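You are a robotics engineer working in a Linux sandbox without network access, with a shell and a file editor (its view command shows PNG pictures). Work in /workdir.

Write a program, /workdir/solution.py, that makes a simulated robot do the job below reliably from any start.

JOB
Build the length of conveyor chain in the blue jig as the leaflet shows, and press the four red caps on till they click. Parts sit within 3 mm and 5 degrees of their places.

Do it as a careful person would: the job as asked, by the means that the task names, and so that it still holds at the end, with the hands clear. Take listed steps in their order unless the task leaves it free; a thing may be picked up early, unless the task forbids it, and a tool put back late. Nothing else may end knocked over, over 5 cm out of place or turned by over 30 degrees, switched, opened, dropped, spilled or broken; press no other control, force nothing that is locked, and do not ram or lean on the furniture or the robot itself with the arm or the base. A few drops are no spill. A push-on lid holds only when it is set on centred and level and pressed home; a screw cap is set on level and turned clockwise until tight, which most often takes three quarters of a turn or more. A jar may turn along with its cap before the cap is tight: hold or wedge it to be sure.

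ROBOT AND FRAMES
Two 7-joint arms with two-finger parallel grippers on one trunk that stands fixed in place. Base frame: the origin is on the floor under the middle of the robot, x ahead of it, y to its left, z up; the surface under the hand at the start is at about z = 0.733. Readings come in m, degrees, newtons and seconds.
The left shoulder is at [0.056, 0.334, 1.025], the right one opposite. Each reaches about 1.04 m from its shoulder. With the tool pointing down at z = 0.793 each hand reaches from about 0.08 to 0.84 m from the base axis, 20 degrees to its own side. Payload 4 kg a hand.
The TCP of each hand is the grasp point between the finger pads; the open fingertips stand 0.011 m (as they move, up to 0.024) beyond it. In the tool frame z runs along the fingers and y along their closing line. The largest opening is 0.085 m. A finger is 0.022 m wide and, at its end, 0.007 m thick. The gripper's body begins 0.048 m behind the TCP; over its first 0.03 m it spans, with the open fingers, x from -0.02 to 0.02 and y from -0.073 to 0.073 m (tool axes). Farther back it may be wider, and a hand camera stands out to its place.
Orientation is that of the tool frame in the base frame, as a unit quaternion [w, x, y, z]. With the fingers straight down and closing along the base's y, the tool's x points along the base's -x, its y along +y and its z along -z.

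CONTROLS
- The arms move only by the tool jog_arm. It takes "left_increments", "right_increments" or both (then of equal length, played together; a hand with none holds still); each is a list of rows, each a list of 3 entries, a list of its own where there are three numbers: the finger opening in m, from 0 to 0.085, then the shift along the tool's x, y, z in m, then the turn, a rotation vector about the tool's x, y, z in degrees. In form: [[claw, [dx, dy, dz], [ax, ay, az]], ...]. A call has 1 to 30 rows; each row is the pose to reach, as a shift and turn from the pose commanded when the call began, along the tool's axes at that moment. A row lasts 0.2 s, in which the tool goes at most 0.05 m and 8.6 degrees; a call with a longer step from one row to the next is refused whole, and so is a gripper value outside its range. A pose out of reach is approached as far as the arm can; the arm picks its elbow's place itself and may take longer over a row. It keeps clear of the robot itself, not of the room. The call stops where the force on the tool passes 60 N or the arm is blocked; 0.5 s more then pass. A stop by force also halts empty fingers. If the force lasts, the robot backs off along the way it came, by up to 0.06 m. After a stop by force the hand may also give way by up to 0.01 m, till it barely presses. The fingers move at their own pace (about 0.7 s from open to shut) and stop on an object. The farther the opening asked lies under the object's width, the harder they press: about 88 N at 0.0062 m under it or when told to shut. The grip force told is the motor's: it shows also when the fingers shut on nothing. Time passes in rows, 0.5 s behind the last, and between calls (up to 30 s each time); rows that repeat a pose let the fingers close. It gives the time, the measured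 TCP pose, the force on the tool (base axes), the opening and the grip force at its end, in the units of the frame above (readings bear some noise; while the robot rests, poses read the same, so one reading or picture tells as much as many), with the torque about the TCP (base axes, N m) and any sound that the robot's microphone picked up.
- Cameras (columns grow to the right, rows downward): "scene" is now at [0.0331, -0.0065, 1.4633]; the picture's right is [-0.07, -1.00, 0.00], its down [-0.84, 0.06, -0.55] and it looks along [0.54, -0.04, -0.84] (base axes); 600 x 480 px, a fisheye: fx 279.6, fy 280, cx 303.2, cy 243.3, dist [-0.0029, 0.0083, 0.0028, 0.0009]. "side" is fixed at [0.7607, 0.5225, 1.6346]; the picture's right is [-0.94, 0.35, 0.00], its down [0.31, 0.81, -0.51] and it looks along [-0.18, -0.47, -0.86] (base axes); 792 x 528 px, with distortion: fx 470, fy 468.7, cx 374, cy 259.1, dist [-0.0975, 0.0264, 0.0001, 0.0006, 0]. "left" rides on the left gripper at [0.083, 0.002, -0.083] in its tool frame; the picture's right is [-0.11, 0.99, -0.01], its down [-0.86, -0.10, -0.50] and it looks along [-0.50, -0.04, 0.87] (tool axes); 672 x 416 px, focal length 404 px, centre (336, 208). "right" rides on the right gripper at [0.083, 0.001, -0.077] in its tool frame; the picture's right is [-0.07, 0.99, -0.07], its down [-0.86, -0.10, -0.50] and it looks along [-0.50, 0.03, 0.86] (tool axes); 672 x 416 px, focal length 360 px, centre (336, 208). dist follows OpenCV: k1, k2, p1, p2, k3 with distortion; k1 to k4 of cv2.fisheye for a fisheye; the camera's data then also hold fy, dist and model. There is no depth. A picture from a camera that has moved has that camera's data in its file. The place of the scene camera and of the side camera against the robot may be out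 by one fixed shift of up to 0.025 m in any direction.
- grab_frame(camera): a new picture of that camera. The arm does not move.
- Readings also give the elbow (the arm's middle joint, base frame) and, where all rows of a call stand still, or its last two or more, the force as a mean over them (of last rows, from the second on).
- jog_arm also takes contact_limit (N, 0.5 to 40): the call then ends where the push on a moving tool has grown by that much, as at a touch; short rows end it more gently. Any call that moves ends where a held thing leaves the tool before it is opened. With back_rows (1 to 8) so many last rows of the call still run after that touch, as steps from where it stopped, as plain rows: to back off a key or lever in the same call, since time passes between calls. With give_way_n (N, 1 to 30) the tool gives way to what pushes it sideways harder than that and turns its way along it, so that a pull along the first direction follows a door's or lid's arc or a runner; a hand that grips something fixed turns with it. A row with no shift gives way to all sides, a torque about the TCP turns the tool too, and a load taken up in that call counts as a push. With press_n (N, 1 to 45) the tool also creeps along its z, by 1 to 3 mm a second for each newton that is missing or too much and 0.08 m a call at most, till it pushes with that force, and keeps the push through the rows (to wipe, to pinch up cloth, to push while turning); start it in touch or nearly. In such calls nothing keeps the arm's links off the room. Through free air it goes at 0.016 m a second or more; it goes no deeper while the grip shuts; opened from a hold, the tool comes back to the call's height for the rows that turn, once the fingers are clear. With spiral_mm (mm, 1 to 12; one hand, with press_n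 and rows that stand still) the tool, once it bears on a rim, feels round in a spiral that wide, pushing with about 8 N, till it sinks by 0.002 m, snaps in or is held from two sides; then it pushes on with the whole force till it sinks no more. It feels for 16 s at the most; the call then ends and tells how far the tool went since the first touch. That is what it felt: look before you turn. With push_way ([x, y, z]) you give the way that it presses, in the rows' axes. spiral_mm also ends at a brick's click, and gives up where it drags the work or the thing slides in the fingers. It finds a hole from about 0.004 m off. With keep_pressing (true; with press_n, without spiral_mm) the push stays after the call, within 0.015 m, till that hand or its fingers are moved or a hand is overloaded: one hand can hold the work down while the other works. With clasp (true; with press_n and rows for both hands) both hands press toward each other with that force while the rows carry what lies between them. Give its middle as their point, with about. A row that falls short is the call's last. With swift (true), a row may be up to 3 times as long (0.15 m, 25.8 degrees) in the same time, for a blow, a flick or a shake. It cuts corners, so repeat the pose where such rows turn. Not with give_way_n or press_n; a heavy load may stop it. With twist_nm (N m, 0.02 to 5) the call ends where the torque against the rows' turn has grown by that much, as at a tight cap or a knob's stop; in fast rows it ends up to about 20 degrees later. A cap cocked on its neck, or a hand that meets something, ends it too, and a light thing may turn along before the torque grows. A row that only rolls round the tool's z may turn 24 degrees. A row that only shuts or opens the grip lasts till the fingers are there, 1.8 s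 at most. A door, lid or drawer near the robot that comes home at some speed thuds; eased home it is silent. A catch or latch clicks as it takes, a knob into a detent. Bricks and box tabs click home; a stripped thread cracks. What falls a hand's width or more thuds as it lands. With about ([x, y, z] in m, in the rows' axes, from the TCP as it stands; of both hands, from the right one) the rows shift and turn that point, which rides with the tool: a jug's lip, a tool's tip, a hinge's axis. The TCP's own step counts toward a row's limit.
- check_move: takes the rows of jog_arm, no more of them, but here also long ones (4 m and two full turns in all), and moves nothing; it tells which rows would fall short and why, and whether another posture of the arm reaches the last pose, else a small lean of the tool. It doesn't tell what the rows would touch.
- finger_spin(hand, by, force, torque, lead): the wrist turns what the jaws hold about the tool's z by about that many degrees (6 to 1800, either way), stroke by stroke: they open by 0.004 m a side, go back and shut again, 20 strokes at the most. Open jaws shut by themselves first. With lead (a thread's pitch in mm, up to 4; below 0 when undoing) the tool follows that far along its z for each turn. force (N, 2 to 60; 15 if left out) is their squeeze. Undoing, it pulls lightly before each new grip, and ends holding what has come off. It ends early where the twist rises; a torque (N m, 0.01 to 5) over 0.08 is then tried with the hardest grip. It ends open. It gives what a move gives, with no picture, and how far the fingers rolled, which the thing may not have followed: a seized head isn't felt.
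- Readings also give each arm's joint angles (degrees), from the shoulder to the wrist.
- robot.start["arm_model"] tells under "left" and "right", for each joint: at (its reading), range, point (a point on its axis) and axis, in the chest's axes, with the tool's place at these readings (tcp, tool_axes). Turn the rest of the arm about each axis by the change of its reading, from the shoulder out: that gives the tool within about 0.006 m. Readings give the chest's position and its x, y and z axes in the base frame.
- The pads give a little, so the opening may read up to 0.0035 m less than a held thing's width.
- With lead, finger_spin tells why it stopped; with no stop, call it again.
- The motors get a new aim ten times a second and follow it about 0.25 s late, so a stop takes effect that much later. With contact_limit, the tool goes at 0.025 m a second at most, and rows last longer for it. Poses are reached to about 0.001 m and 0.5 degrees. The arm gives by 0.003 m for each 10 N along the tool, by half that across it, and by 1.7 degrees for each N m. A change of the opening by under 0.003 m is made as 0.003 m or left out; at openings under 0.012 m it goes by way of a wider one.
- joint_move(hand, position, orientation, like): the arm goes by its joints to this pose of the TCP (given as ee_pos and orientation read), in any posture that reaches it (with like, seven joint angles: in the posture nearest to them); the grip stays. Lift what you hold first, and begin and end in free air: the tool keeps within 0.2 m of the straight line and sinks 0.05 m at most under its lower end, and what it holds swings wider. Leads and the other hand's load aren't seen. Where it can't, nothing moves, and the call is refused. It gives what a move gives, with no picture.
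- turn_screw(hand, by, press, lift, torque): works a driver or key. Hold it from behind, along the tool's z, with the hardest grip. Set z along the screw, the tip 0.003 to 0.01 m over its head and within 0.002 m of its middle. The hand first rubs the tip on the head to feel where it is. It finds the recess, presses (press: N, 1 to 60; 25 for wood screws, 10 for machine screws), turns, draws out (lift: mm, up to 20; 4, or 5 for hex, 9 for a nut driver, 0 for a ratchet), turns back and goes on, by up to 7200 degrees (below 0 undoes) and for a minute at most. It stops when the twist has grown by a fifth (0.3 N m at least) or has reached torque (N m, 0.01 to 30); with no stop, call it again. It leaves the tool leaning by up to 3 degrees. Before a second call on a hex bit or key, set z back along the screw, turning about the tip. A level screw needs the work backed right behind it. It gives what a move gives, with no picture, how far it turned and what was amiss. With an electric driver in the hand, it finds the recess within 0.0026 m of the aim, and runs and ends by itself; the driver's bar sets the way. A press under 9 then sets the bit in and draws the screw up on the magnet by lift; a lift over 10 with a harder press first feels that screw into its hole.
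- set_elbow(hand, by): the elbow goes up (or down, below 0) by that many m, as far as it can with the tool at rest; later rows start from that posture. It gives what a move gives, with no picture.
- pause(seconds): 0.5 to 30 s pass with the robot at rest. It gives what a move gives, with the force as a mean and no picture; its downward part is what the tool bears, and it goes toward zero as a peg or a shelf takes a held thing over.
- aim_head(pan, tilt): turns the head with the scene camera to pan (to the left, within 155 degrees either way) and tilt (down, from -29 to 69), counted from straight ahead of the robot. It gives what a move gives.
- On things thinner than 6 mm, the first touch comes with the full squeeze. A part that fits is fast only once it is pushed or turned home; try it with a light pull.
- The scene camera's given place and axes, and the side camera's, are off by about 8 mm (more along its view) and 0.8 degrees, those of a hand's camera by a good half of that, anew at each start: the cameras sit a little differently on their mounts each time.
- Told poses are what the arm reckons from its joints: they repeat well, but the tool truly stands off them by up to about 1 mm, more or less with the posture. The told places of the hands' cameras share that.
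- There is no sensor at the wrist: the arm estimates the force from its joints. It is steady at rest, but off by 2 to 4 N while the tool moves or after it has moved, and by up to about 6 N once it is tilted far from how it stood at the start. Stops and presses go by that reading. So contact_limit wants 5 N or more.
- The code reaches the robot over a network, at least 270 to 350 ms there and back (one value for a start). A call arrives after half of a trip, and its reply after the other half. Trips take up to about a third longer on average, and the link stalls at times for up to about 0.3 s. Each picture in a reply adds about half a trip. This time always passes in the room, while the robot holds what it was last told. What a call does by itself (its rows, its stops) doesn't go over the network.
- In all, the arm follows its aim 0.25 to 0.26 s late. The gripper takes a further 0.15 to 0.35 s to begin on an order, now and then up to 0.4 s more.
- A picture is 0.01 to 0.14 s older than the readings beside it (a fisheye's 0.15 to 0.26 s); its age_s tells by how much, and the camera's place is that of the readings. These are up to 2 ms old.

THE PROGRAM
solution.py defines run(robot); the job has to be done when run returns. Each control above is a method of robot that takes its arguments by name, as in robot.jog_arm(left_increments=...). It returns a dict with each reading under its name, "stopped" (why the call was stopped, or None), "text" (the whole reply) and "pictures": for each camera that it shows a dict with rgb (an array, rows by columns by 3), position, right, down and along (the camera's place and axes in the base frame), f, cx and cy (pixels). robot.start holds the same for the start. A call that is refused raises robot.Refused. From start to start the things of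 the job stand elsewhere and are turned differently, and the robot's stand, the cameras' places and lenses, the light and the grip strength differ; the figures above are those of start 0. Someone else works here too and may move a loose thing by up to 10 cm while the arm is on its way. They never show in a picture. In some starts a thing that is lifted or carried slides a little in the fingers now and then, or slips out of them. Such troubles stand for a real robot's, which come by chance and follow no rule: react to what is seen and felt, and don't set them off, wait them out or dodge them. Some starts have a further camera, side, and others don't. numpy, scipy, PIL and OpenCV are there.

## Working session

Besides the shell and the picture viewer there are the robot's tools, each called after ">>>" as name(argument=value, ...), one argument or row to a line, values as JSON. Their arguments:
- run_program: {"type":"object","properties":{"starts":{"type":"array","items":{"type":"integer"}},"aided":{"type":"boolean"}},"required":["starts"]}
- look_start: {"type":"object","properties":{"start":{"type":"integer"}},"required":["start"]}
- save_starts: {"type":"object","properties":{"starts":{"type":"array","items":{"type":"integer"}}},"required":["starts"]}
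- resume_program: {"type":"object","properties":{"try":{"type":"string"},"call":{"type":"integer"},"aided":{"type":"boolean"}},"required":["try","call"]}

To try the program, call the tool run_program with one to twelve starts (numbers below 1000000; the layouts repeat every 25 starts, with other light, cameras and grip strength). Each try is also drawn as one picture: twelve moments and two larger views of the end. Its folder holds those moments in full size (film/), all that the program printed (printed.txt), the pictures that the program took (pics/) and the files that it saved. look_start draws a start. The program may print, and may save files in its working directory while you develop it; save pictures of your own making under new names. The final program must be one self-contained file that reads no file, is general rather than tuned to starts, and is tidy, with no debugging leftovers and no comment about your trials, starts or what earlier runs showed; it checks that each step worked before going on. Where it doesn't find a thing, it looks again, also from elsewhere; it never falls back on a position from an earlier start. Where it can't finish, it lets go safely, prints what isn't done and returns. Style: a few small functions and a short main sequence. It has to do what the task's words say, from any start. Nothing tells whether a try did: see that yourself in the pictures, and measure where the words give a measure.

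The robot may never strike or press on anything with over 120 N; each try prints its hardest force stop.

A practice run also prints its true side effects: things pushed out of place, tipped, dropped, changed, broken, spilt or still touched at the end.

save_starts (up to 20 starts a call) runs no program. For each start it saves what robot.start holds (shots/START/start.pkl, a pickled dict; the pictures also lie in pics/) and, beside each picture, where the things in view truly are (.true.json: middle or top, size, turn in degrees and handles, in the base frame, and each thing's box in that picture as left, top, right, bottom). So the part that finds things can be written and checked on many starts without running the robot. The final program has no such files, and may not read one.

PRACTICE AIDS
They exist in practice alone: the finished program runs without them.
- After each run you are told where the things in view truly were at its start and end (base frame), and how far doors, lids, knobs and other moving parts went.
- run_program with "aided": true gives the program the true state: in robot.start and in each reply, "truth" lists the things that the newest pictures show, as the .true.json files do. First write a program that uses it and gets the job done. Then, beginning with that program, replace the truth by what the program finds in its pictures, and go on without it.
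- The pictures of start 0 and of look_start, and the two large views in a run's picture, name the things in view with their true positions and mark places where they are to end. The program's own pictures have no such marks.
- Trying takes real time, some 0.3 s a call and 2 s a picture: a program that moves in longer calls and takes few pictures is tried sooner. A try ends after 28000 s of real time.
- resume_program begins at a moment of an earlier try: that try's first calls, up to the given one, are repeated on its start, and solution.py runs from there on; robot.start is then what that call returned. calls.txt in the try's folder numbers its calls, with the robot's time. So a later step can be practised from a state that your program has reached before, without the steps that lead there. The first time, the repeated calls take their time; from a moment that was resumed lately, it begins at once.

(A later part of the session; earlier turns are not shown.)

```bash
cd /workdir && ls && cat build.sh && wc -l src/* && cat src/a_geom.py src/b_kit.py
```

```text
base_explore.py
build.sh
cal24.pkl
cal3.pkl
cal9.pkl
cam0.py
dbg.py
dev.py
dims.py
dims24.pkl
dims3.pkl
dims9.pkl
ed.py
last.sh
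load.py
marks.pkl
mont.py
o24.txt
o3.txt
o9.txt
pics
runs
short.sh
shots
show.py
solution.py
src
src_v1
start0
survey_main.py
t1.py
t10.py
t11.py
t2.py
t3.py
t4.py
t5.py
t6.py
t7.py
t8.py
t9.py
truth.py
v
worlds.pkl
#!/bin/bash
# build.sh [extra files...] -> solution.py
cd /workdir; python3 - "$@" <<'PY'
import glob,sys
src='\n\n\n'.join(open(f).read().strip('\n') for f in sorted(glob.glob('src/[a-y]_*.py'))+sys.argv[1:])+'\n'
compile(src,'solution.py','exec');open('solution.py','w').write(src);print(src.count('\n'),'lines')
PY
  167 src/a_geom.py
   87 src/b_kit.py
  237 src/c_vision.py
  192 src/d_arm.py
  218 src/e_scene.py
  122 src/f_grips.py
  179 src/g_work.py
 1202 total
"""Builds the conveyor chain in the blue jig and presses the four caps on."""
import copy
import functools
import itertools
import re
from collections import namedtuple

import cv2
import numpy as np
from numpy.linalg import inv, norm
from scipy.optimize import least_squares
from scipy.spatial import cKDTree
from scipy.spatial.transform import Rotation

MM = 0.001
UP = np.array([0.0, 0.0, 1.0])


class Trouble(Exception):
    """A step did not work."""


# ---------------------------------------------------------------- poses (4 x 4, metres and degrees)

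def pose(place=(0, 0, 0), turn=(0, 0, 0)):
    out = np.eye(4)
    out[:3, :3] = cv2.Rodrigues(np.radians(np.asarray(turn, float)))[0]
    out[:3, 3] = place
    return out


def apply(frame, points):
    return np.asarray(points) @ frame[:3, :3].T + frame[:3, 3]


def nudged(frame, step):
    """The frame shifted and turned about its own origin, along the parent's axes."""
    out = pose(turn=step[3:6]) @ frame
    out[:3, 3] = frame[:3, 3] + step[:3]
    return out


def raised(frame, height):
    return pose(UP * height) @ frame


def turn_of(frame):
    return Rotation.from_matrix(frame[:3, :3]).as_rotvec(degrees=True)


def yaw_of(frame):
    return np.degrees(np.arctan2(frame[1, 0], frame[0, 0]))


def tilt_of(frame):
    return np.degrees(np.arccos(np.clip(frame[2, 2], -1, 1)))


def unit(vectors):
    return vectors / (norm(vectors, axis=-1, keepdims=True) + 1e-12)


def grid(*axes):
    return np.array(list(itertools.product(*axes)), float)


# ---------------------------------------------------------------- shapes

def slab(z0, z1, r=0.0, a=0.0, b=0.0, x=0.0, y=0.0, bevel=0.0):
    """An upright prism in mm: a rectangle of half sides a, b at x, y, grown by the radius r."""
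    return np.array([z0, z1, r, a, b, x, y, bevel]) * MM


def ring(z, r, a, b, x, y, spacing):
    """Points and tangents round a slab's outline at the height z."""
    points, tangents = [], []
    corners = np.array([(a, b), (-a, b), (-a, -b), (a, -b)]) + (x, y)
    for k, (corner, following) in enumerate(zip(corners, np.roll(corners, -1, 0))):
        on_arc, on_side = (round(length / spacing) for length in (r * np.pi / 2, norm(following - corner)))
        angles = np.pi / 2 * (k + np.r_[(np.arange(on_arc) + 0.5) / max(on_arc, 1), np.ones(on_side)])
        shares = np.r_[np.zeros(on_arc), (np.arange(on_side) + 0.5) / max(on_side, 1)]
        flat = corner + np.outer(shares, following - corner) + r * np.c_[np.cos(angles), np.sin(angles)]
        points.append(np.c_[flat, np.full(len(flat), z)])
        tangents.append(np.c_[-np.sin(angles), np.cos(angles), 0 * angles])
    return np.vstack(points), np.vstack(tangents)


class Shape:
    """Slabs with round holes. Filler slabs hide and obstruct, but their edges are not looked for."""

    def __init__(self, slabs, holes=(), filler=(), scale=1.0, spacing=1.5):
        self.slabs, self.holes, self.filler = ([s * scale for s in group] for group in (slabs, holes, filler))
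        self.spacing = spacing * MM * scale
        rims = []
        for z0, z1, r, a, b, x, y, bevel in self.slabs:
            rims += [(z0, r, a, b, x, y), (z1, r - bevel, a, b, x, y)] if z1 > z0 else [(z0, r, a, b, x, y)]
            rims += [(z1 - bevel, r, a, b, x, y)] * (bevel > 0.9 * MM * scale).item()
        for z0, z1, r, a, b, x, y, bevel in self.holes:
            rims += [(z0, r, a, b, x, y), (z1, r + bevel, a, b, x, y)]
        self.points, self.tangents = map(np.vstack, zip(*(ring(*rim, self.spacing) for rim in rims)))
        z0, z1, r, a, b, x, y, _ = np.transpose(self.slabs + self.filler)
        self.low = np.min([x - a - r, y - b - r, z0], axis=1)
        self.high = np.max([x + a + r, y + b + r, z1], axis=1)
        self.radius, self.half = r[0], a[0]

    def distance(self, points, horizon):
        """Signed distance of points from the solid, cut off at the horizon."""
        out = np.full(points.shape[:-1], float(horizon))
        near = np.all((points > self.low - horizon) & (points < self.high + horizon), axis=-1)
        px, py, pz = points[near].T
        best = out[near]
        for z0, z1, r, a, b, x, y, bevel in self.slabs + self.filler:
            dx, dy = abs(px - x) - a, abs(py - y) - b
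            side = np.hypot(np.maximum(dx, 0), np.maximum(dy, 0)) + np.minimum(np.maximum(dx, dy), 0) - r
            best = np.minimum(best, np.max([side, z0 - pz, pz - z1, (side + pz - z1 + bevel) * 0.707], axis=0))
        for _, _, r, _, _, x, y, _ in self.holes:
            best = np.maximum(best, np.minimum(r - np.hypot(px - x, py - y), horizon))
        out[near] = best
        return out

    def edges(self, eye):
        """Rim points, and points where round walls turn away from the eye, with their tangents."""
        points, tangents = [self.points], [self.tangents]
        for z0, z1, r, a, b, x, y, bevel in self.slabs:
            heights = np.arange(z0 + self.spacing / 2, z1 - bevel, self.spacing)
            for cx, cy in dict.fromkeys([(a, b), (-a, b), (-a, -b), (a, -b)] if r else []):
                dx, dy = eye[0] - x - cx, eye[1] - y - cy
                for sign in (1, -1) if np.hypot(dx, dy) > r else ():
                    angle = np.arctan2(dy, dx) + sign * np.arccos(r / np.hypot(dx, dy))
                    ox, oy = r * np.cos(angle), r * np.sin(angle)
                    if ox * cx >= 0 and oy * cy >= 0:
                        points.append(np.outer(heights, UP) + (x + cx + ox, y + cy + oy, 0))
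                        tangents.append(np.tile(UP, (len(heights), 1)))
        return np.vstack(points), np.vstack(tangents)


class Body:
    def __init__(self, kind, shape, frame):
        self.kind, self.shape, self.frame = kind, shape, frame

    @property
    def middle(self):
        return apply(self.frame, (self.shape.low + self.shape.high) / 2)

    @property
    def points(self):
        return apply(self.frame, self.shape.points)

    def at(self, frame):
        return Body(self.kind, self.shape, frame)

    def distance(self, points, horizon=0.01):
        return self.shape.distance(apply(inv(self.frame), points), horizon)


def clearance(points, bodies, horizon=0.01):
    """Distance of each point from the nearest of the bodies, cut off at the horizon."""
    out = np.full(points.shape[:-1], float(horizon))
    flat = points.reshape(-1, 3)
    low, high = flat.min(0, initial=np.inf), flat.max(0, initial=-np.inf)
    for body in bodies:
        middle = body.middle
        if norm(middle - np.clip(middle, low, high)) < norm(body.shape.high - body.shape.low) / 2 + horizon:
            out = np.minimum(out, body.distance(points, horizon))
    return out


# ---------------------------------------------------------------- the kit and the hand (mm, before scaling)

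HALF = 25.4  # from a link's middle to each of its posts or holes
BOTH = (1, -1)
RACK_HEIGHT = 15 * MM
FULL_GAP = 0.085
CHAIN_TOP = 66
# The leaflet's steps in order. Seats are counted in HALFs along the jig. A part is guided for the last `lead` mm by
# its pocket or by the posts of its carriers. Tilts are the ways in which it can lie on the table.
Step = namedtuple("Step", "colour seats height lead carriers tilts")
STEPS = {"pin link": Step("yellow", (2, -2), 16, 5.3, (), (0, 103, 180)),
         "bush link": Step("black", (0, 4, -4), 21, 18, ("jig", "pin link"), (0, 105, 180)),
         "roller": Step("steel", (5, 3, 1, -1, -3, -5), 26, 20, ("bush link",), (0, 90)),
         "inner plate": Step("black", (4, 0, -4), 42, 4.7, ("bush link",), (0,)),
         "outer plate": Step("yellow", (2, -2), 47, 14.5, ("pin link",), (0,)),
         "cap": Step("red", (3, 1, -1, -3), 52, 9.5, ("pin link",), (0, 90, 180))}
FINGER = Shape([slab(0.05, 1.6, 5, 5.93, 25, y=29.8), slab(1.6, 6.7, 5, 5.93, 25, y=29.8)],
               filler=[slab(7, 17, a=7.5, b=30, y=35), slab(0, 45, a=14, b=20, y=57)])


def kit_shapes(scale):
    def pair(*sizes, x=HALF, y=0.0, **more):
        return [slab(*sizes, x=k * x, y=k * y, **more) for k in BOTH]

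    plate = [slab(0.3, 4.7, 14.85, HALF)]
    jig = ([slab(0.7, 15.7, a=167.5, b=35.7), slab(15.7, 21.1, a=8.7, b=15.4)]
           + pair(15.7, 21, a=152.1, b=5.3, x=0, y=20.7) + pair(15.7, 21.1, a=30.1, b=15.4, x=122)
           + pair(21.1, 39.1, 6, x=5 * HALF, bevel=1.4)
           + pair(17.3, 17.3, 4.8, x=160, y=27) + pair(17.3, 17.3, 4.8, x=160, y=-27))
    return {"jig": Shape(jig, scale=scale, spacing=2.5),
            "pin link": Shape(plate + pair(4.7, 45.5, 5.95, bevel=1.4), scale=scale),
            "bush link": Shape(plate + pair(4.7, 25.7, 9.35, bevel=0.6), pair(0, 25.7, 6.5), scale=scale),
            "roller": Shape([slab(0.4, 16.05, 15.85, bevel=0.2)], [slab(0.4, 16.05, 10.15, bevel=0.4)], scale=scale),
            "inner plate": Shape(plate, pair(0.3, 4.7, 9.93), scale=scale),
            "outer plate": Shape(plate, pair(0.3, 4.7, 6.33), scale=scale),
            "cap": Shape([slab(0.3, 14.1, 11.35, bevel=2.3), slab(0.3, 0.3, 6.3)], scale=scale)}


def leaflet_shape(scale):
    return Shape([slab(0, 0, a=220, b=165, y=165), slab(0, 0, a=70, b=139, y=148.5),
                  slab(0, 0, a=209.3, b=46.3, y=148.5)],
                 filler=[slab(-40, 0, a=220, b=165, y=165)], scale=scale, spacing=5)


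def symmetries(shape):
    return np.array([pose(turn=(0, 0, turn)) for turn in range(0, 360, 180 if shape.half else 15)])


def laid(shape, tilt):
    """The frame of a part that rests at that tilt with its middle over the origin."""
    points = apply(pose(turn=(tilt, 0, 0)), shape.points)
    return pose((0, -points[:, 1].mean(), shape.low[2] - points[:, 2].min()), (tilt, 0, 0))


def distinct_yaws(shape, tilt, step):
    return np.arange(0, 360 if tilt % 180 else 180 if shape.half else 1, step)


def colour_of(tint):
    red, yellow, dark = tint
    if red > 0.45:
        return {"red"}
    grey = abs(red) < 0.14 and -0.33 < yellow < 0.1
    return {name for name, fits in [("yellow", yellow > 0.25 or dark < 0), ("black", grey and dark > 0.35),
                                    ("steel", grey and dark < 0.8)] if fits}


def fingertip(gap):
    """How far the fingertips stand beyond the TCP: the fingers swing forward on their links as they shut."""
    return np.sqrt(0.05715 ** 2 - (gap / 2 - 0.005) ** 2) - 0.032


def fingers_at(tool, gap):
    return [Body("finger", FINGER, tool @ pose(turn=(0, 0, turn)) @ pose((0, gap / 2, fingertip(gap)), (-90, 0, 0)))
            for turn in (0, 180)]


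def hand_points(gap):
    """Points that fill the fingers, the gripper's body, the camera and the wrist, in the tool's frame."""
    def box(spacing, *limits):
        return grid(*(np.linspace(low, high, round((high - low) / spacing) + 1) for low, high in limits)) * MM

    finger = np.vstack([box(6, (-11, 11), (0, 7), (-36, 0)), box(7, (-7.5, 7.5), (15, 15), (-36, -7)),
                        box(10, (-15, 15), (0, 30), (-65, -42))]) + (0, gap / 2, fingertip(gap))
    return np.vstack([finger, finger * (1, -1, 1), box(14, (-20, 20), (-70, 70), (-76, -48)),
                      box(22, (-42, 42), (-45, 45), (-140, -80)), box(22, (60, 108), (-24, 24), (-110, -66)),
                      box(45, (-48, 85), (-48, 48), (-190, -150)), box(48, (-48, 48), (-48, 48), (-330, -230))])
```

```bash
cd /workdir && cat src/c_vision.py src/d_arm.py
```

```text
# ---------------------------------------------------------------- pictures

SIGHT_STEPS = np.r_[0.7, 1.5, np.arange(3, 50, 2.5), np.arange(52, 110, 4)] * MM
BINS = 12


def camera_frame(picture):
    axes = np.transpose([picture["right"], picture["down"], picture["along"]])
    return pose(picture["position"], Rotation.from_matrix(axes).as_rotvec(degrees=True))


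def find_edges(image):
    """Edge points to a fraction of a pixel, the angles of their normals, and their strengths (0 to 1)."""
    gx, gy = cv2.Sobel(image, -1, 1, 0) / 8, cv2.Sobel(image, -1, 0, 1) / 8
    xx, yy, xy = (gx * gx).mean(2), (gy * gy).mean(2), (gx * gy).mean(2)
    angle, size = np.arctan2(2 * xy, xx - yy) / 2, np.sqrt(np.hypot(2 * xy, xx - yy))
    v, u = np.indices(size.shape, np.float32)
    nu, nv = np.cos(angle), np.sin(angle)
    ahead, behind = (cv2.remap(size, u + k * nu, v + k * nv, cv2.INTER_LINEAR) for k in (1, -1))
    floor = max(0.8, 3.2 * np.quantile(size, 0.4))
    peak = (size > floor) & (size >= ahead) & (size > behind)
    peak[:2] = peak[-2:] = peak[:, :2] = peak[:, -2:] = False
    _, labels, stats, _ = cv2.connectedComponentsWithStats(peak.astype(np.uint8))
    peak &= stats[labels, cv2.CC_STAT_AREA] >= 5
    shift = (ahead - behind)[peak] / (2 * (2 * size - ahead - behind)[peak])
    places = np.c_[u[peak] + shift * nu[peak], v[peak] + shift * nv[peak]]
    return places, angle[peak], np.minimum(size[peak] / (2.5 * floor), 1)


def with_direction(places, angles, weight):
    return np.c_[places, weight * np.cos(2 * angles), weight * np.sin(2 * angles)]


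def edge_maps(places, angles, size, slack):
    """For each edge direction, a map that is high within `slack` cells of such an edge and nil at its border."""
    maps, cells = np.zeros((BINS, size[1], size[0]), np.float32), np.rint(places).astype(int)
    inside = np.all((cells >= 0) & (cells < size), axis=1)
    for k in range(BINS):
        blank = np.ones(maps.shape[1:], np.uint8)
        blank[tuple(cells[inside & (abs(np.sin(angles - k * np.pi / BINS)) < 0.3), ::-1].T)] = 0
        distance = cv2.distanceTransform(blank, cv2.DIST_L2, 3)[1:-1, 1:-1]
        maps[k, 1:-1, 1:-1] = np.exp(-np.minimum(distance / slack, 5) ** 2)
    return maps


def normal_angles(tangents):
    return np.arctan2(tangents[:, 0], -tangents[:, 1])


def bins_of(angles):
    return np.rint(angles * BINS / np.pi).astype(int) % BINS


def find_tints(image):
    """Each pixel's redness, yellowness and darkness, judged against the light table top."""
    light = image.sum(2)
    table = image[(light >= np.quantile(light, 0.7)) & (light <= np.quantile(light, 0.9))].mean(0)
    return np.log((image + 8) / (table + 8)) @ np.float32([[1, 0, 0], [-1, 1, -1], [0, -1, 0]])


class View:
    """A hand camera's picture with its edges, and where the tool and the camera stood."""

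    def __init__(self, picture, tool, mount, gap):
        self.tool, self.mount, self.gap = tool, mount, gap
        self.focal, self.centre = picture["f"], np.array([picture["cx"], picture["cy"]]) - 0.5
        self.image = cv2.GaussianBlur(np.asarray(picture["rgb"], np.float32), (0, 0), 0.8)
        self.size = np.array(self.image.shape[1::-1])
        self.places, self.angles, self.strengths = find_edges(self.image)
        self.tree = cKDTree(with_direction(self.places, self.angles, 4))
        self.tints = find_tints(self.image)

    @property
    def camera(self):
        return self.tool @ self.mount

    @property
    def fingers(self):
        return fingers_at(self.tool, self.gap)

    def maps(self):
        strong = self.strengths > 0.5
        return edge_maps(self.places[strong], self.angles[strong], self.size, 3)

    def moved(self, tool, gap):
        """The same camera on a hand that stands elsewhere, to foresee what it would show."""
        other = copy.copy(self)
        other.tool, other.gap = tool, gap
        return other

    def pixels(self, seen):
        return self.focal * seen[..., :2] / np.maximum(seen[..., 2:], 0.01) + self.centre

    def project(self, points):
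        return self.pixels(apply(inv(self.camera), points))

    def inside(self, pixels, margin=3):
        return np.all((pixels >= margin) & (pixels < self.size - 1 - margin), axis=-1)

    def on_level(self, pixels, height):
        """Where the rays through the pixels meet the level plane at that height."""
        slopes = (np.atleast_2d(pixels) - self.centre) / self.focal
        rays = np.c_[slopes, np.ones(len(slopes))] @ self.camera[:3, :3].T
        eye = self.camera[:3, 3]
        return eye + rays * (height - eye[2]) / np.minimum(rays[:, 2:], -0.05)

    def tint(self, points):
        u, v = np.clip(np.rint(self.project(points)).astype(int), 0, self.size - 1).T
        return np.median(self.tints[v, u], axis=0)

    def hidden(self, points, bodies, margin=-0.1 * MM, steps=SIGHT_STEPS):
        rays = points[:, None] + unit(self.camera[:3, 3] - points)[:, None] * steps[:, None]
        return (clearance(rays, bodies, 2 * MM) < margin).any(1)

    def behind_fingers(self, points):
        eye = self.camera[:3, 3]
        rays = points - eye
        return self.hidden(eye + unit(rays) * np.minimum(norm(rays, axis=1), 0.17)[:, None], self.fingers, 0.7 * MM)

    def outline(self, body, others=(), stride=1, margin=3):
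        """The body's edge points that this view should show, in its own frame, with their tangents."""
        local, tangents = (a[::stride] for a in body.shape.edges((inv(body.frame) @ self.camera)[:3, 3]))
        points = apply(body.frame, local)
        keep = self.inside(self.project(points), margin)
        keep[keep] = ~self.hidden(points[keep], [body], steps=SIGHT_STEPS[:21])
        keep[keep] = ~self.hidden(points[keep], others)
        if body.kind != "finger" and margin > 0:
            keep[keep] = ~self.behind_fingers(points[keep])
        return local[keep], tangents[keep]

    def drawn(self, seen_frame, outline):
        """Pixels and normal angles of an outline whose frame is given in the camera's axes."""
        local, tangents = outline
        pixels = self.pixels(apply(seen_frame, local))
        return pixels, normal_angles(self.pixels(apply(seen_frame, local + 0.1 * MM * tangents)) - pixels)

    def match(self, seen_frame, outline):
        """For each outline point: the nearest like edge point, the normal, and how far the match is trusted."""
        pixels, angles = self.drawn(seen_frame, outline)
        nearest = self.tree.query(with_direction(pixels, angles, 4))[1]
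        normals = np.c_[np.cos(angles), np.sin(angles)]
        offsets = self.places[nearest] - pixels
        aside = offsets[:, 0] * normals[:, 1] - offsets[:, 1] * normals[:, 0]
        alike = (abs(np.sin(self.angles[nearest] - angles)) < 0.4) & (abs(aside) < 1.5 + 0.3 * norm(offsets, axis=1))
        return self.places[nearest], normals, self.strengths[nearest] * alike

    def support(self, body, others=()):
        """For each edge point of the body that should show, how well it does (0 to 1)."""
        outline, seen = self.outline(body, others), inv(self.camera) @ body.frame
        found, normals, trust = self.match(seen, outline)
        miss = ((self.drawn(seen, outline)[0] - found) * normals).sum(1)
        return trust * np.exp(-(miss / 1.3) ** 2)

    def score(self, body, others=()):
        support = self.support(body, others)
        return support.sum() / max(len(support), 25)

    def coincide(self, body, other):
        """Whether the other body accounts for much the same edges."""
        eye = self.camera[:3, 3]
        ours, theirs = (unit(each.points[::2] - eye) * norm(body.middle - eye) for each in (body, other))
        return np.isfinite(cKDTree(theirs).query(ours, distance_upper_bound=2.5 * MM)[0]).mean() > 0.45

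    def slide(self, body, reach, others=(), stride=3, margin=3):
        """Slides the body's outline over the picture: the best score and the body shifted there on its level."""
        outline = self.outline(body, others, stride, margin)
        if len(outline[0]) < 10:
            return 0.0, body
        pixels, angles = self.drawn(inv(self.camera) @ body.frame, outline)
        count = int(reach * self.focal / apply(inv(self.camera), body.middle)[2] / 2) + 1
        shifts = 2 * np.arange(-count, count + 1)
        u, v = (np.clip(np.rint(pixels[:, k, None]).astype(int) + shifts, 0, self.size[k] - 1) for k in (0, 1))
        scores = self.maps[bins_of(angles)[:, None, None], v[:, :, None], u[:, None, :]].mean(0)
        row, column = np.unravel_index(scores.argmax(), scores.shape)
        anchor = apply(body.frame, outline[0].mean(0))
        goal = self.on_level(self.project(anchor) + shifts[[column, row]], anchor[2])[0]
        return float(scores[row, column]), body.at(pose(goal - anchor) @ body.frame)

    def fitted(self, body, spread, others=()):
        """The body at the pose that suits the edges best; it may move by about `spread` (mm and degrees)."""
        free = np.diag(np.multiply(spread, [MM, MM, MM, 1, 1, 1]))[np.flatnonzero(spread)]
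        to_camera, values = inv(self.camera), np.zeros(len(free))

        def frame(trial):
            return nudged(body.frame, trial @ free)

        for gates in ((4, 3, 2.2, 1.6), (1.3, 1.0, 1.0)):
            outline = self.outline(body.at(frame(values)), others)
            for gate in gates:
                found, normals, trust = self.match(to_camera @ frame(values), outline)
                miss, *stepped = [((self.pixels(apply(to_camera @ frame(trial), outline[0])) - found) * normals).sum(1)
                                  for trial in [values, *(values + 0.01 * np.eye(len(free)))]]
                slopes, step = (stepped - miss) / 0.01, 0 * values
                for _ in range(3):
                    weighted = slopes * trust / (1 + ((miss + step @ slopes) / gate) ** 2) ** 2 / (2 * gate) ** 2
                    step = -np.linalg.solve(weighted @ slopes.T + np.eye(len(free)), weighted @ miss + values)
                values = values + step
        return body.at(frame(values))

    def refitted(self, body, tight, loose, others=()):
        """The body fitted within the tight spread, unless the loose one suits the edges clearly better."""
        plain = self.fitted(body, tight, others)
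        ray = plain.middle - self.camera[:3, 3]
        starts = [plain.at(pose(ray / ray[2] * k * loose[2] * MM) @ plain.frame) for k in (0, 1, -1)]
        freer = max((self.fitted(start, loose, others) for start in starts), key=lambda fit: self.score(fit, others))
        return freer if self.score(freer, others) > self.score(plain, others) + 0.1 else plain


class Plan:
    """A view's edges as seen from above, for finding level outlines anywhere on the table."""
    CELL, RIM = 1.5 * MM, 36

    def __init__(self, view, level, low, high):
        self.eye, self.level = view.camera[:3, 3], level
        corners = view.on_level(grid((0, view.size[0]), (0, view.size[1])), level)[:, :2]
        self.low = np.maximum(corners.min(0), low) - self.RIM * self.CELL
        size = np.maximum((np.minimum(corners.max(0), high) - self.low) / self.CELL + self.RIM, 2 * self.RIM + 1)
        places = view.on_level(view.places, level)
        ahead = view.on_level(view.places + np.c_[-np.sin(view.angles), np.cos(view.angles)], level)
        self.maps = edge_maps((places[:, :2] - self.low) / self.CELL, normal_angles(ahead - places),
                              size.astype(int), 1.7)

    def search(self, rings, height, yaws):
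        """Where the rings, at that height over the table, meet edges: (place, yaw) pairs, the best first."""
        points, tangents = map(np.vstack, zip(*(ring(0, r, a, 0, 0, 0, 4 * MM) for r, a in rings)))
        zoom = (self.eye[2] - self.level) / (self.eye[2] - self.level - height)
        rows, columns = np.subtract(self.maps.shape[1:], 2 * self.RIM)
        scores = np.zeros((len(yaws), rows, columns), np.float32)
        for score, turn in zip(scores, (pose(turn=(0, 0, yaw)) for yaw in yaws)):
            cells = np.rint(apply(turn, points) * zoom / self.CELL).astype(int) + self.RIM
            for k, (u, v, _) in zip(bins_of(normal_angles(apply(turn, tangents))), np.clip(cells, 0, 2 * self.RIM)):
                score += self.maps[k, v:v + rows, u:u + columns]
        best = scores.max(0)
        peaks = np.argwhere((best > 0.42 * len(points)) & (best == cv2.dilate(best, np.ones((13, 13)))))
        return [(self.eye + (np.r_[self.low + np.add((u, v), self.RIM) * self.CELL, self.level] - self.eye) / zoom,
                 yaws[scores[:, v, u].argmax()]) for v, u in sorted(peaks, key=lambda peak: -best[tuple(peak)])]
# ---------------------------------------------------------------- arms

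PARKS = {"left": (0.36, 0.42, 1.02), "right": (0.36, -0.33, 1.02)}
SWIVELS = np.radians(np.arange(-60, 61, 7.5))


def tool_pose(place, heading=0.0, lean=0.0, roll=0.0):
    """Fingers down with the camera toward the heading; a lean swings the fingertips that way."""
    return pose(place, (0, 0, heading)) @ pose(turn=(0, -lean, 0)) @ pose(turn=(180 + roll, 0, 0))


def swing(axis, angles):
    """Rotation matrices about the y axis (1) or the z axis (2) for an array of angles."""
    out = np.zeros(np.shape(angles) + (3, 3))
    i, j = (axis + 1) % 3, (axis + 2) % 3
    out[..., axis, axis] = 1
    out[..., i, i] = out[..., j, j] = np.cos(angles)
    out[..., j, i], out[..., i, j] = np.sin(angles), -np.sin(angles)
    return out


class Linkage:
    """An arm as a ball shoulder, an elbow and a ball wrist: good enough to choose postures."""

    def __init__(self, model, side):
        points = np.array(model["arm_model"][side]["point"])
        self.shoulder = points[1] + model["chest position"]
        self.head = np.array(model["pictures"]["scene"]["position"])
        self.lengths = norm(np.diff([*points[[1, 3, 5]], model["arm_model"][side]["tcp"]], axis=0), axis=1)
        self.other_park = PARKS["left" if side == "right" else "right"]
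        self.signs = np.array([-1, 1, 1, 1, 1, 1, 1] if side == "left" else [1, 1, -1, 1, -1, 1, -1])

    def tool(self, joints):
        angles, out = self.signs * joints, pose(self.shoulder)
        for k, length in enumerate(self.lengths):
            out = out @ pose(turn=(0, 0, angles[2 * k])) @ pose(turn=(0, angles[2 * k + 1], 0)) @ pose(UP * length)
        return out @ pose(turn=(0, 0, angles[6] + 180))

    def postures(self, tools):
        """For each tool pose and elbow swivel: the joint angles and their strain (1 or more is ruled out)."""
        tools = np.asarray(tools)[..., None, :, :]
        upper, fore, hand = self.lengths
        wrist = tools[..., :3, 3] - hand * tools[..., :3, 2]
        span = norm(wrist - self.shoulder, axis=-1, keepdims=True)
        out = (wrist - self.shoulder) / span
        left = unit(np.cross(UP, out))
        along = np.clip((span ** 2 + upper ** 2 - fore ** 2) / (2 * span), -upper, upper)
        aside = np.cos(SWIVELS)[:, None] * np.cross(out, left) + np.sin(SWIVELS)[:, None] * left
        elbow = self.shoulder + along * out + np.sqrt(upper ** 2 - along ** 2) * aside
        axes, angles = np.eye(3), []
        for link in (elbow - self.shoulder, wrist - elbow, tools[..., :3, 2]):
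            x, y, z = np.moveaxis((link[..., None, :] @ axes)[..., 0, :], -1, 0)
            angles += [np.arctan2(y, x), np.arctan2(np.hypot(x, y), z)]
            axes = axes @ swing(2, angles[-2]) @ swing(1, angles[-1])
        x, y, _ = np.moveaxis((-tools[..., None, :3, 0] @ axes)[..., 0, :], -1, 0)
        joints = np.degrees(np.stack(angles + [np.arctan2(y, x)], -1)) * self.signs
        wall_limit = np.minimum(-0.375, wrist[..., 1] + 0.08)
        apart = np.hypot(np.maximum(wrist[..., 0] - self.other_park[0] - 0.05, 0), wrist[..., 1] - self.other_park[1])
        nearness = [(span[..., 0] - 0.66) / 0.062, (0.36 - span[..., 0]) / 0.085, (0.26 - apart) / 0.07,
                    (50 - joints[..., 5]) / 28, (joints[..., 5] - 90) / 20,
                    (abs(joints[..., 0]) - 60) / 50, (abs(joints[..., 2]) - 70) / 50,
                    (abs(joints[..., 4]) - 80) / 70, (abs(joints[..., 6]) - 110) / 52,
                    (0.32 - norm(elbow - self.head, axis=-1)) / 0.09, (wall_limit + 0.04 - elbow[..., 1]) / 0.04]
        nearness = np.maximum(np.broadcast_arrays(*nearness, abs(SWIVELS) / 1.3), 0)
        return joints, np.where(nearness.max(0) < 1, (nearness ** 2).sum(0) / len(nearness), nearness.max(0))

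    def strain(self, tools):
        return self.postures(tools)[1].min(-1)

    def posture(self, tool, like, pull):
        joints, strain = self.postures(tool)
        return joints[np.argmin(strain + 9 * (strain >= 1) + pull * (((joints - like) / 90) ** 2).sum(-1))]

    def route(self, first, last, is_clear, depth=3):
        """Postures through which joint moves keep the tool clear of things and near the straight line."""
        start, end = self.tool(first), self.tool(last)
        shares = np.linspace(0.1, 0.9, 5)
        between = [self.tool(first + share * (last - first)) for share in shares]
        off = np.array([t[:3, 3] for t in between]) - start[:3, 3] - np.outer(shares, (end - start)[:3, 3])
        if depth == 0 or (norm(off, axis=1).max() < 0.06 and all(map(is_clear, between))):
            return [last]
        shifts = sorted(grid((0, -0.04, -0.08, -0.14), (0, -0.05, 0.05), (0, 0.015, 0.04, 0.08)), key=norm)
        for tool in (pose(shift - share * off[2]) @ between[2] for share in (1, 0) for shift in shifts):
            if self.strain(tool) < 1 and is_clear(pose((0.015, 0, -0.015)) @ tool):
                middle = self.posture(tool, (first + last) / 2, 5)
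                return self.route(first, middle, is_clear, depth - 1) + self.route(middle, last, is_clear, depth - 1)
        return [last]


class Arm:
    """Moves one hand to poses in the base frame and takes its pictures."""

    def __init__(self, robot, side):
        self.robot, self.side, self.reply = robot, side, robot.start
        self.outward = 1 if side == "left" else -1
        self.linkage = Linkage(robot.start, side)
        self.aim, self.opening = self.tool, min(self.gap, FULL_GAP)
        self.held = self.view = None  # the held part's frame is given in the tool's axes
        self.floor, self.tall_things, self.pressing, self.clicked = 0.85, [], False, False
        self.told_mount = self.mount = inv(self.tool) @ camera_frame(robot.start["pictures"][side])

    @property
    def tool(self):
        turn = Rotation.from_quat(np.roll(self.reply[self.side + "_orientation"], -1))
        return pose(self.reply[self.side + "_ee_pos"], turn.as_rotvec(degrees=True))

    @property
    def gap(self):
        return self.reply[self.side + "_finger_gap"]

    @property
    def gripping(self):
        return self.gap > self.opening + 0.003

    @property
    def joints(self):
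        return np.array(self.reply[self.side + "_joint angles"])

    def read(self, reply, aim):
        """Takes in the reply to a move toward the aim; false if the move was stopped or fell short."""
        self.reply, arrived = reply, not reply["stopped"] and "out of reach" not in reply["text"]
        self.aim = aim if arrived else self.tool
        self.clicked |= bool(re.search("heard:.*(snap|click)", reply["text"]))
        if self.held and (not self.gripping or "left the tool" in reply["text"]):
            kind, self.held = self.held.kind, None
            raise Trouble(f"the {kind} slipped out of the fingers")
        return arrived

    def jog(self, goal=None, opening=None, step=0.03, rest=0, **options):
        """Goes straight to the goal, by `step` a row; false if it did not get there."""
        if self.pressing and goal is not None:
            self.by_joints(self.tool, self.joints)
        change = inv(self.aim) @ (self.aim if goal is None else goal)
        shift, turn = change[:3, 3], turn_of(change)
        self.opening = self.opening if opening is None else float(np.clip(opening, 0, FULL_GAP))
        count = min(int(max(norm(shift) / step, norm(turn) / 6)) + 1, 30 - rest)
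        shares = np.minimum(np.arange(1, count + rest + 1) / count, 1)
        rows = [[self.opening, (share * shift).tolist(), (share * turn).tolist()] for share in shares]
        return self.read(self.robot.jog_arm(**{self.side + "_increments": rows}, **options), self.aim @ change)

    def press(self, force, rows, **options):
        """Pushes straight down. This leaves the commanded pose inside the work till a joint move sets it anew."""
        self.jog(rest=rows, press_n=force, push_way=(-self.aim[2, :3]).tolist(), **options)
        self.aim, self.pressing = self.tool, True

    def by_joints(self, goal, joints):
        self.pressing, quaternion = False, np.roll(Rotation.from_matrix(goal[:3, :3]).as_quat(), 1)
        try:
            return self.read(self.robot.joint_move(hand=self.side, position=goal[:3, 3].tolist(),
                                                   orientation=quaternion.tolist(), like=joints.tolist()), goal)
        except self.robot.Refused:
            return self.jog(goal)

    def travel(self, goal):
        """Goes to the goal by the joints, through postures that keep the elbow in and the hand over the parts."""
        points = np.vstack([hand_points(self.gap)] + ([self.held.points] if self.held else []))

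        def room(tool):
            return np.array([apply(tool, points)[:, 2].min(), clearance(apply(tool, points), self.tall_things).min()])

        least = np.min([room(self.tool), room(goal), (self.floor, 0.01)], axis=0) - 0.003
        route = self.linkage.route(self.joints, self.linkage.posture(goal, self.joints, 0.01),
                                   lambda tool: all(room(tool) > least))
        for joints, stop in zip(route, [self.linkage.tool(joints) for joints in route[:-1]] + [goal]):
            if not self.by_joints(stop, joints):
                raise Trouble(f"the {self.side} arm was held up on its way")

    def rise(self):
        if self.aim[2, 3] < self.floor + 0.035:
            self.jog(raised(self.aim, self.floor + 0.04 - self.aim[2, 3]), step=0.01)

    def park(self):
        if norm(self.aim[:3, 3] - PARKS[self.side]) > 0.01:
            self.travel(tool_pose(PARKS[self.side]))

    def viewpoint(self, target, distance, heading, lean):
        """The cost and the tool pose of the best view of the target from about that heading and lean."""
        angles = grid(np.arange(-135, 136, 15), np.arange(0, 66, 5))
        tools = np.array([tool_pose(target, *pair) for pair in angles]) @ pose(-apply(self.mount, UP * distance))
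        strain, hand = self.linkage.strain(tools), hand_points(FULL_GAP)
        costs = 5 * strain + (((angles - (heading, lean)) / (70, 25)) ** 2).sum(1)
        for k in np.argsort(costs):
            points = apply(tools[k], hand)
            if strain[k] < 1 and points[:, 2].min() > self.floor and clearance(points, self.tall_things).min() > 0.009:
                return costs[k], tools[k]
        return np.inf, None

    def look(self):
        self.read(self.robot.pause(seconds=0.5), self.aim)
        picture = self.robot.grab_frame(camera=self.side)["pictures"][self.side]
        self.view = View(picture, camera_frame(picture) @ inv(self.told_mount), self.mount, self.gap)
        return self.view
```

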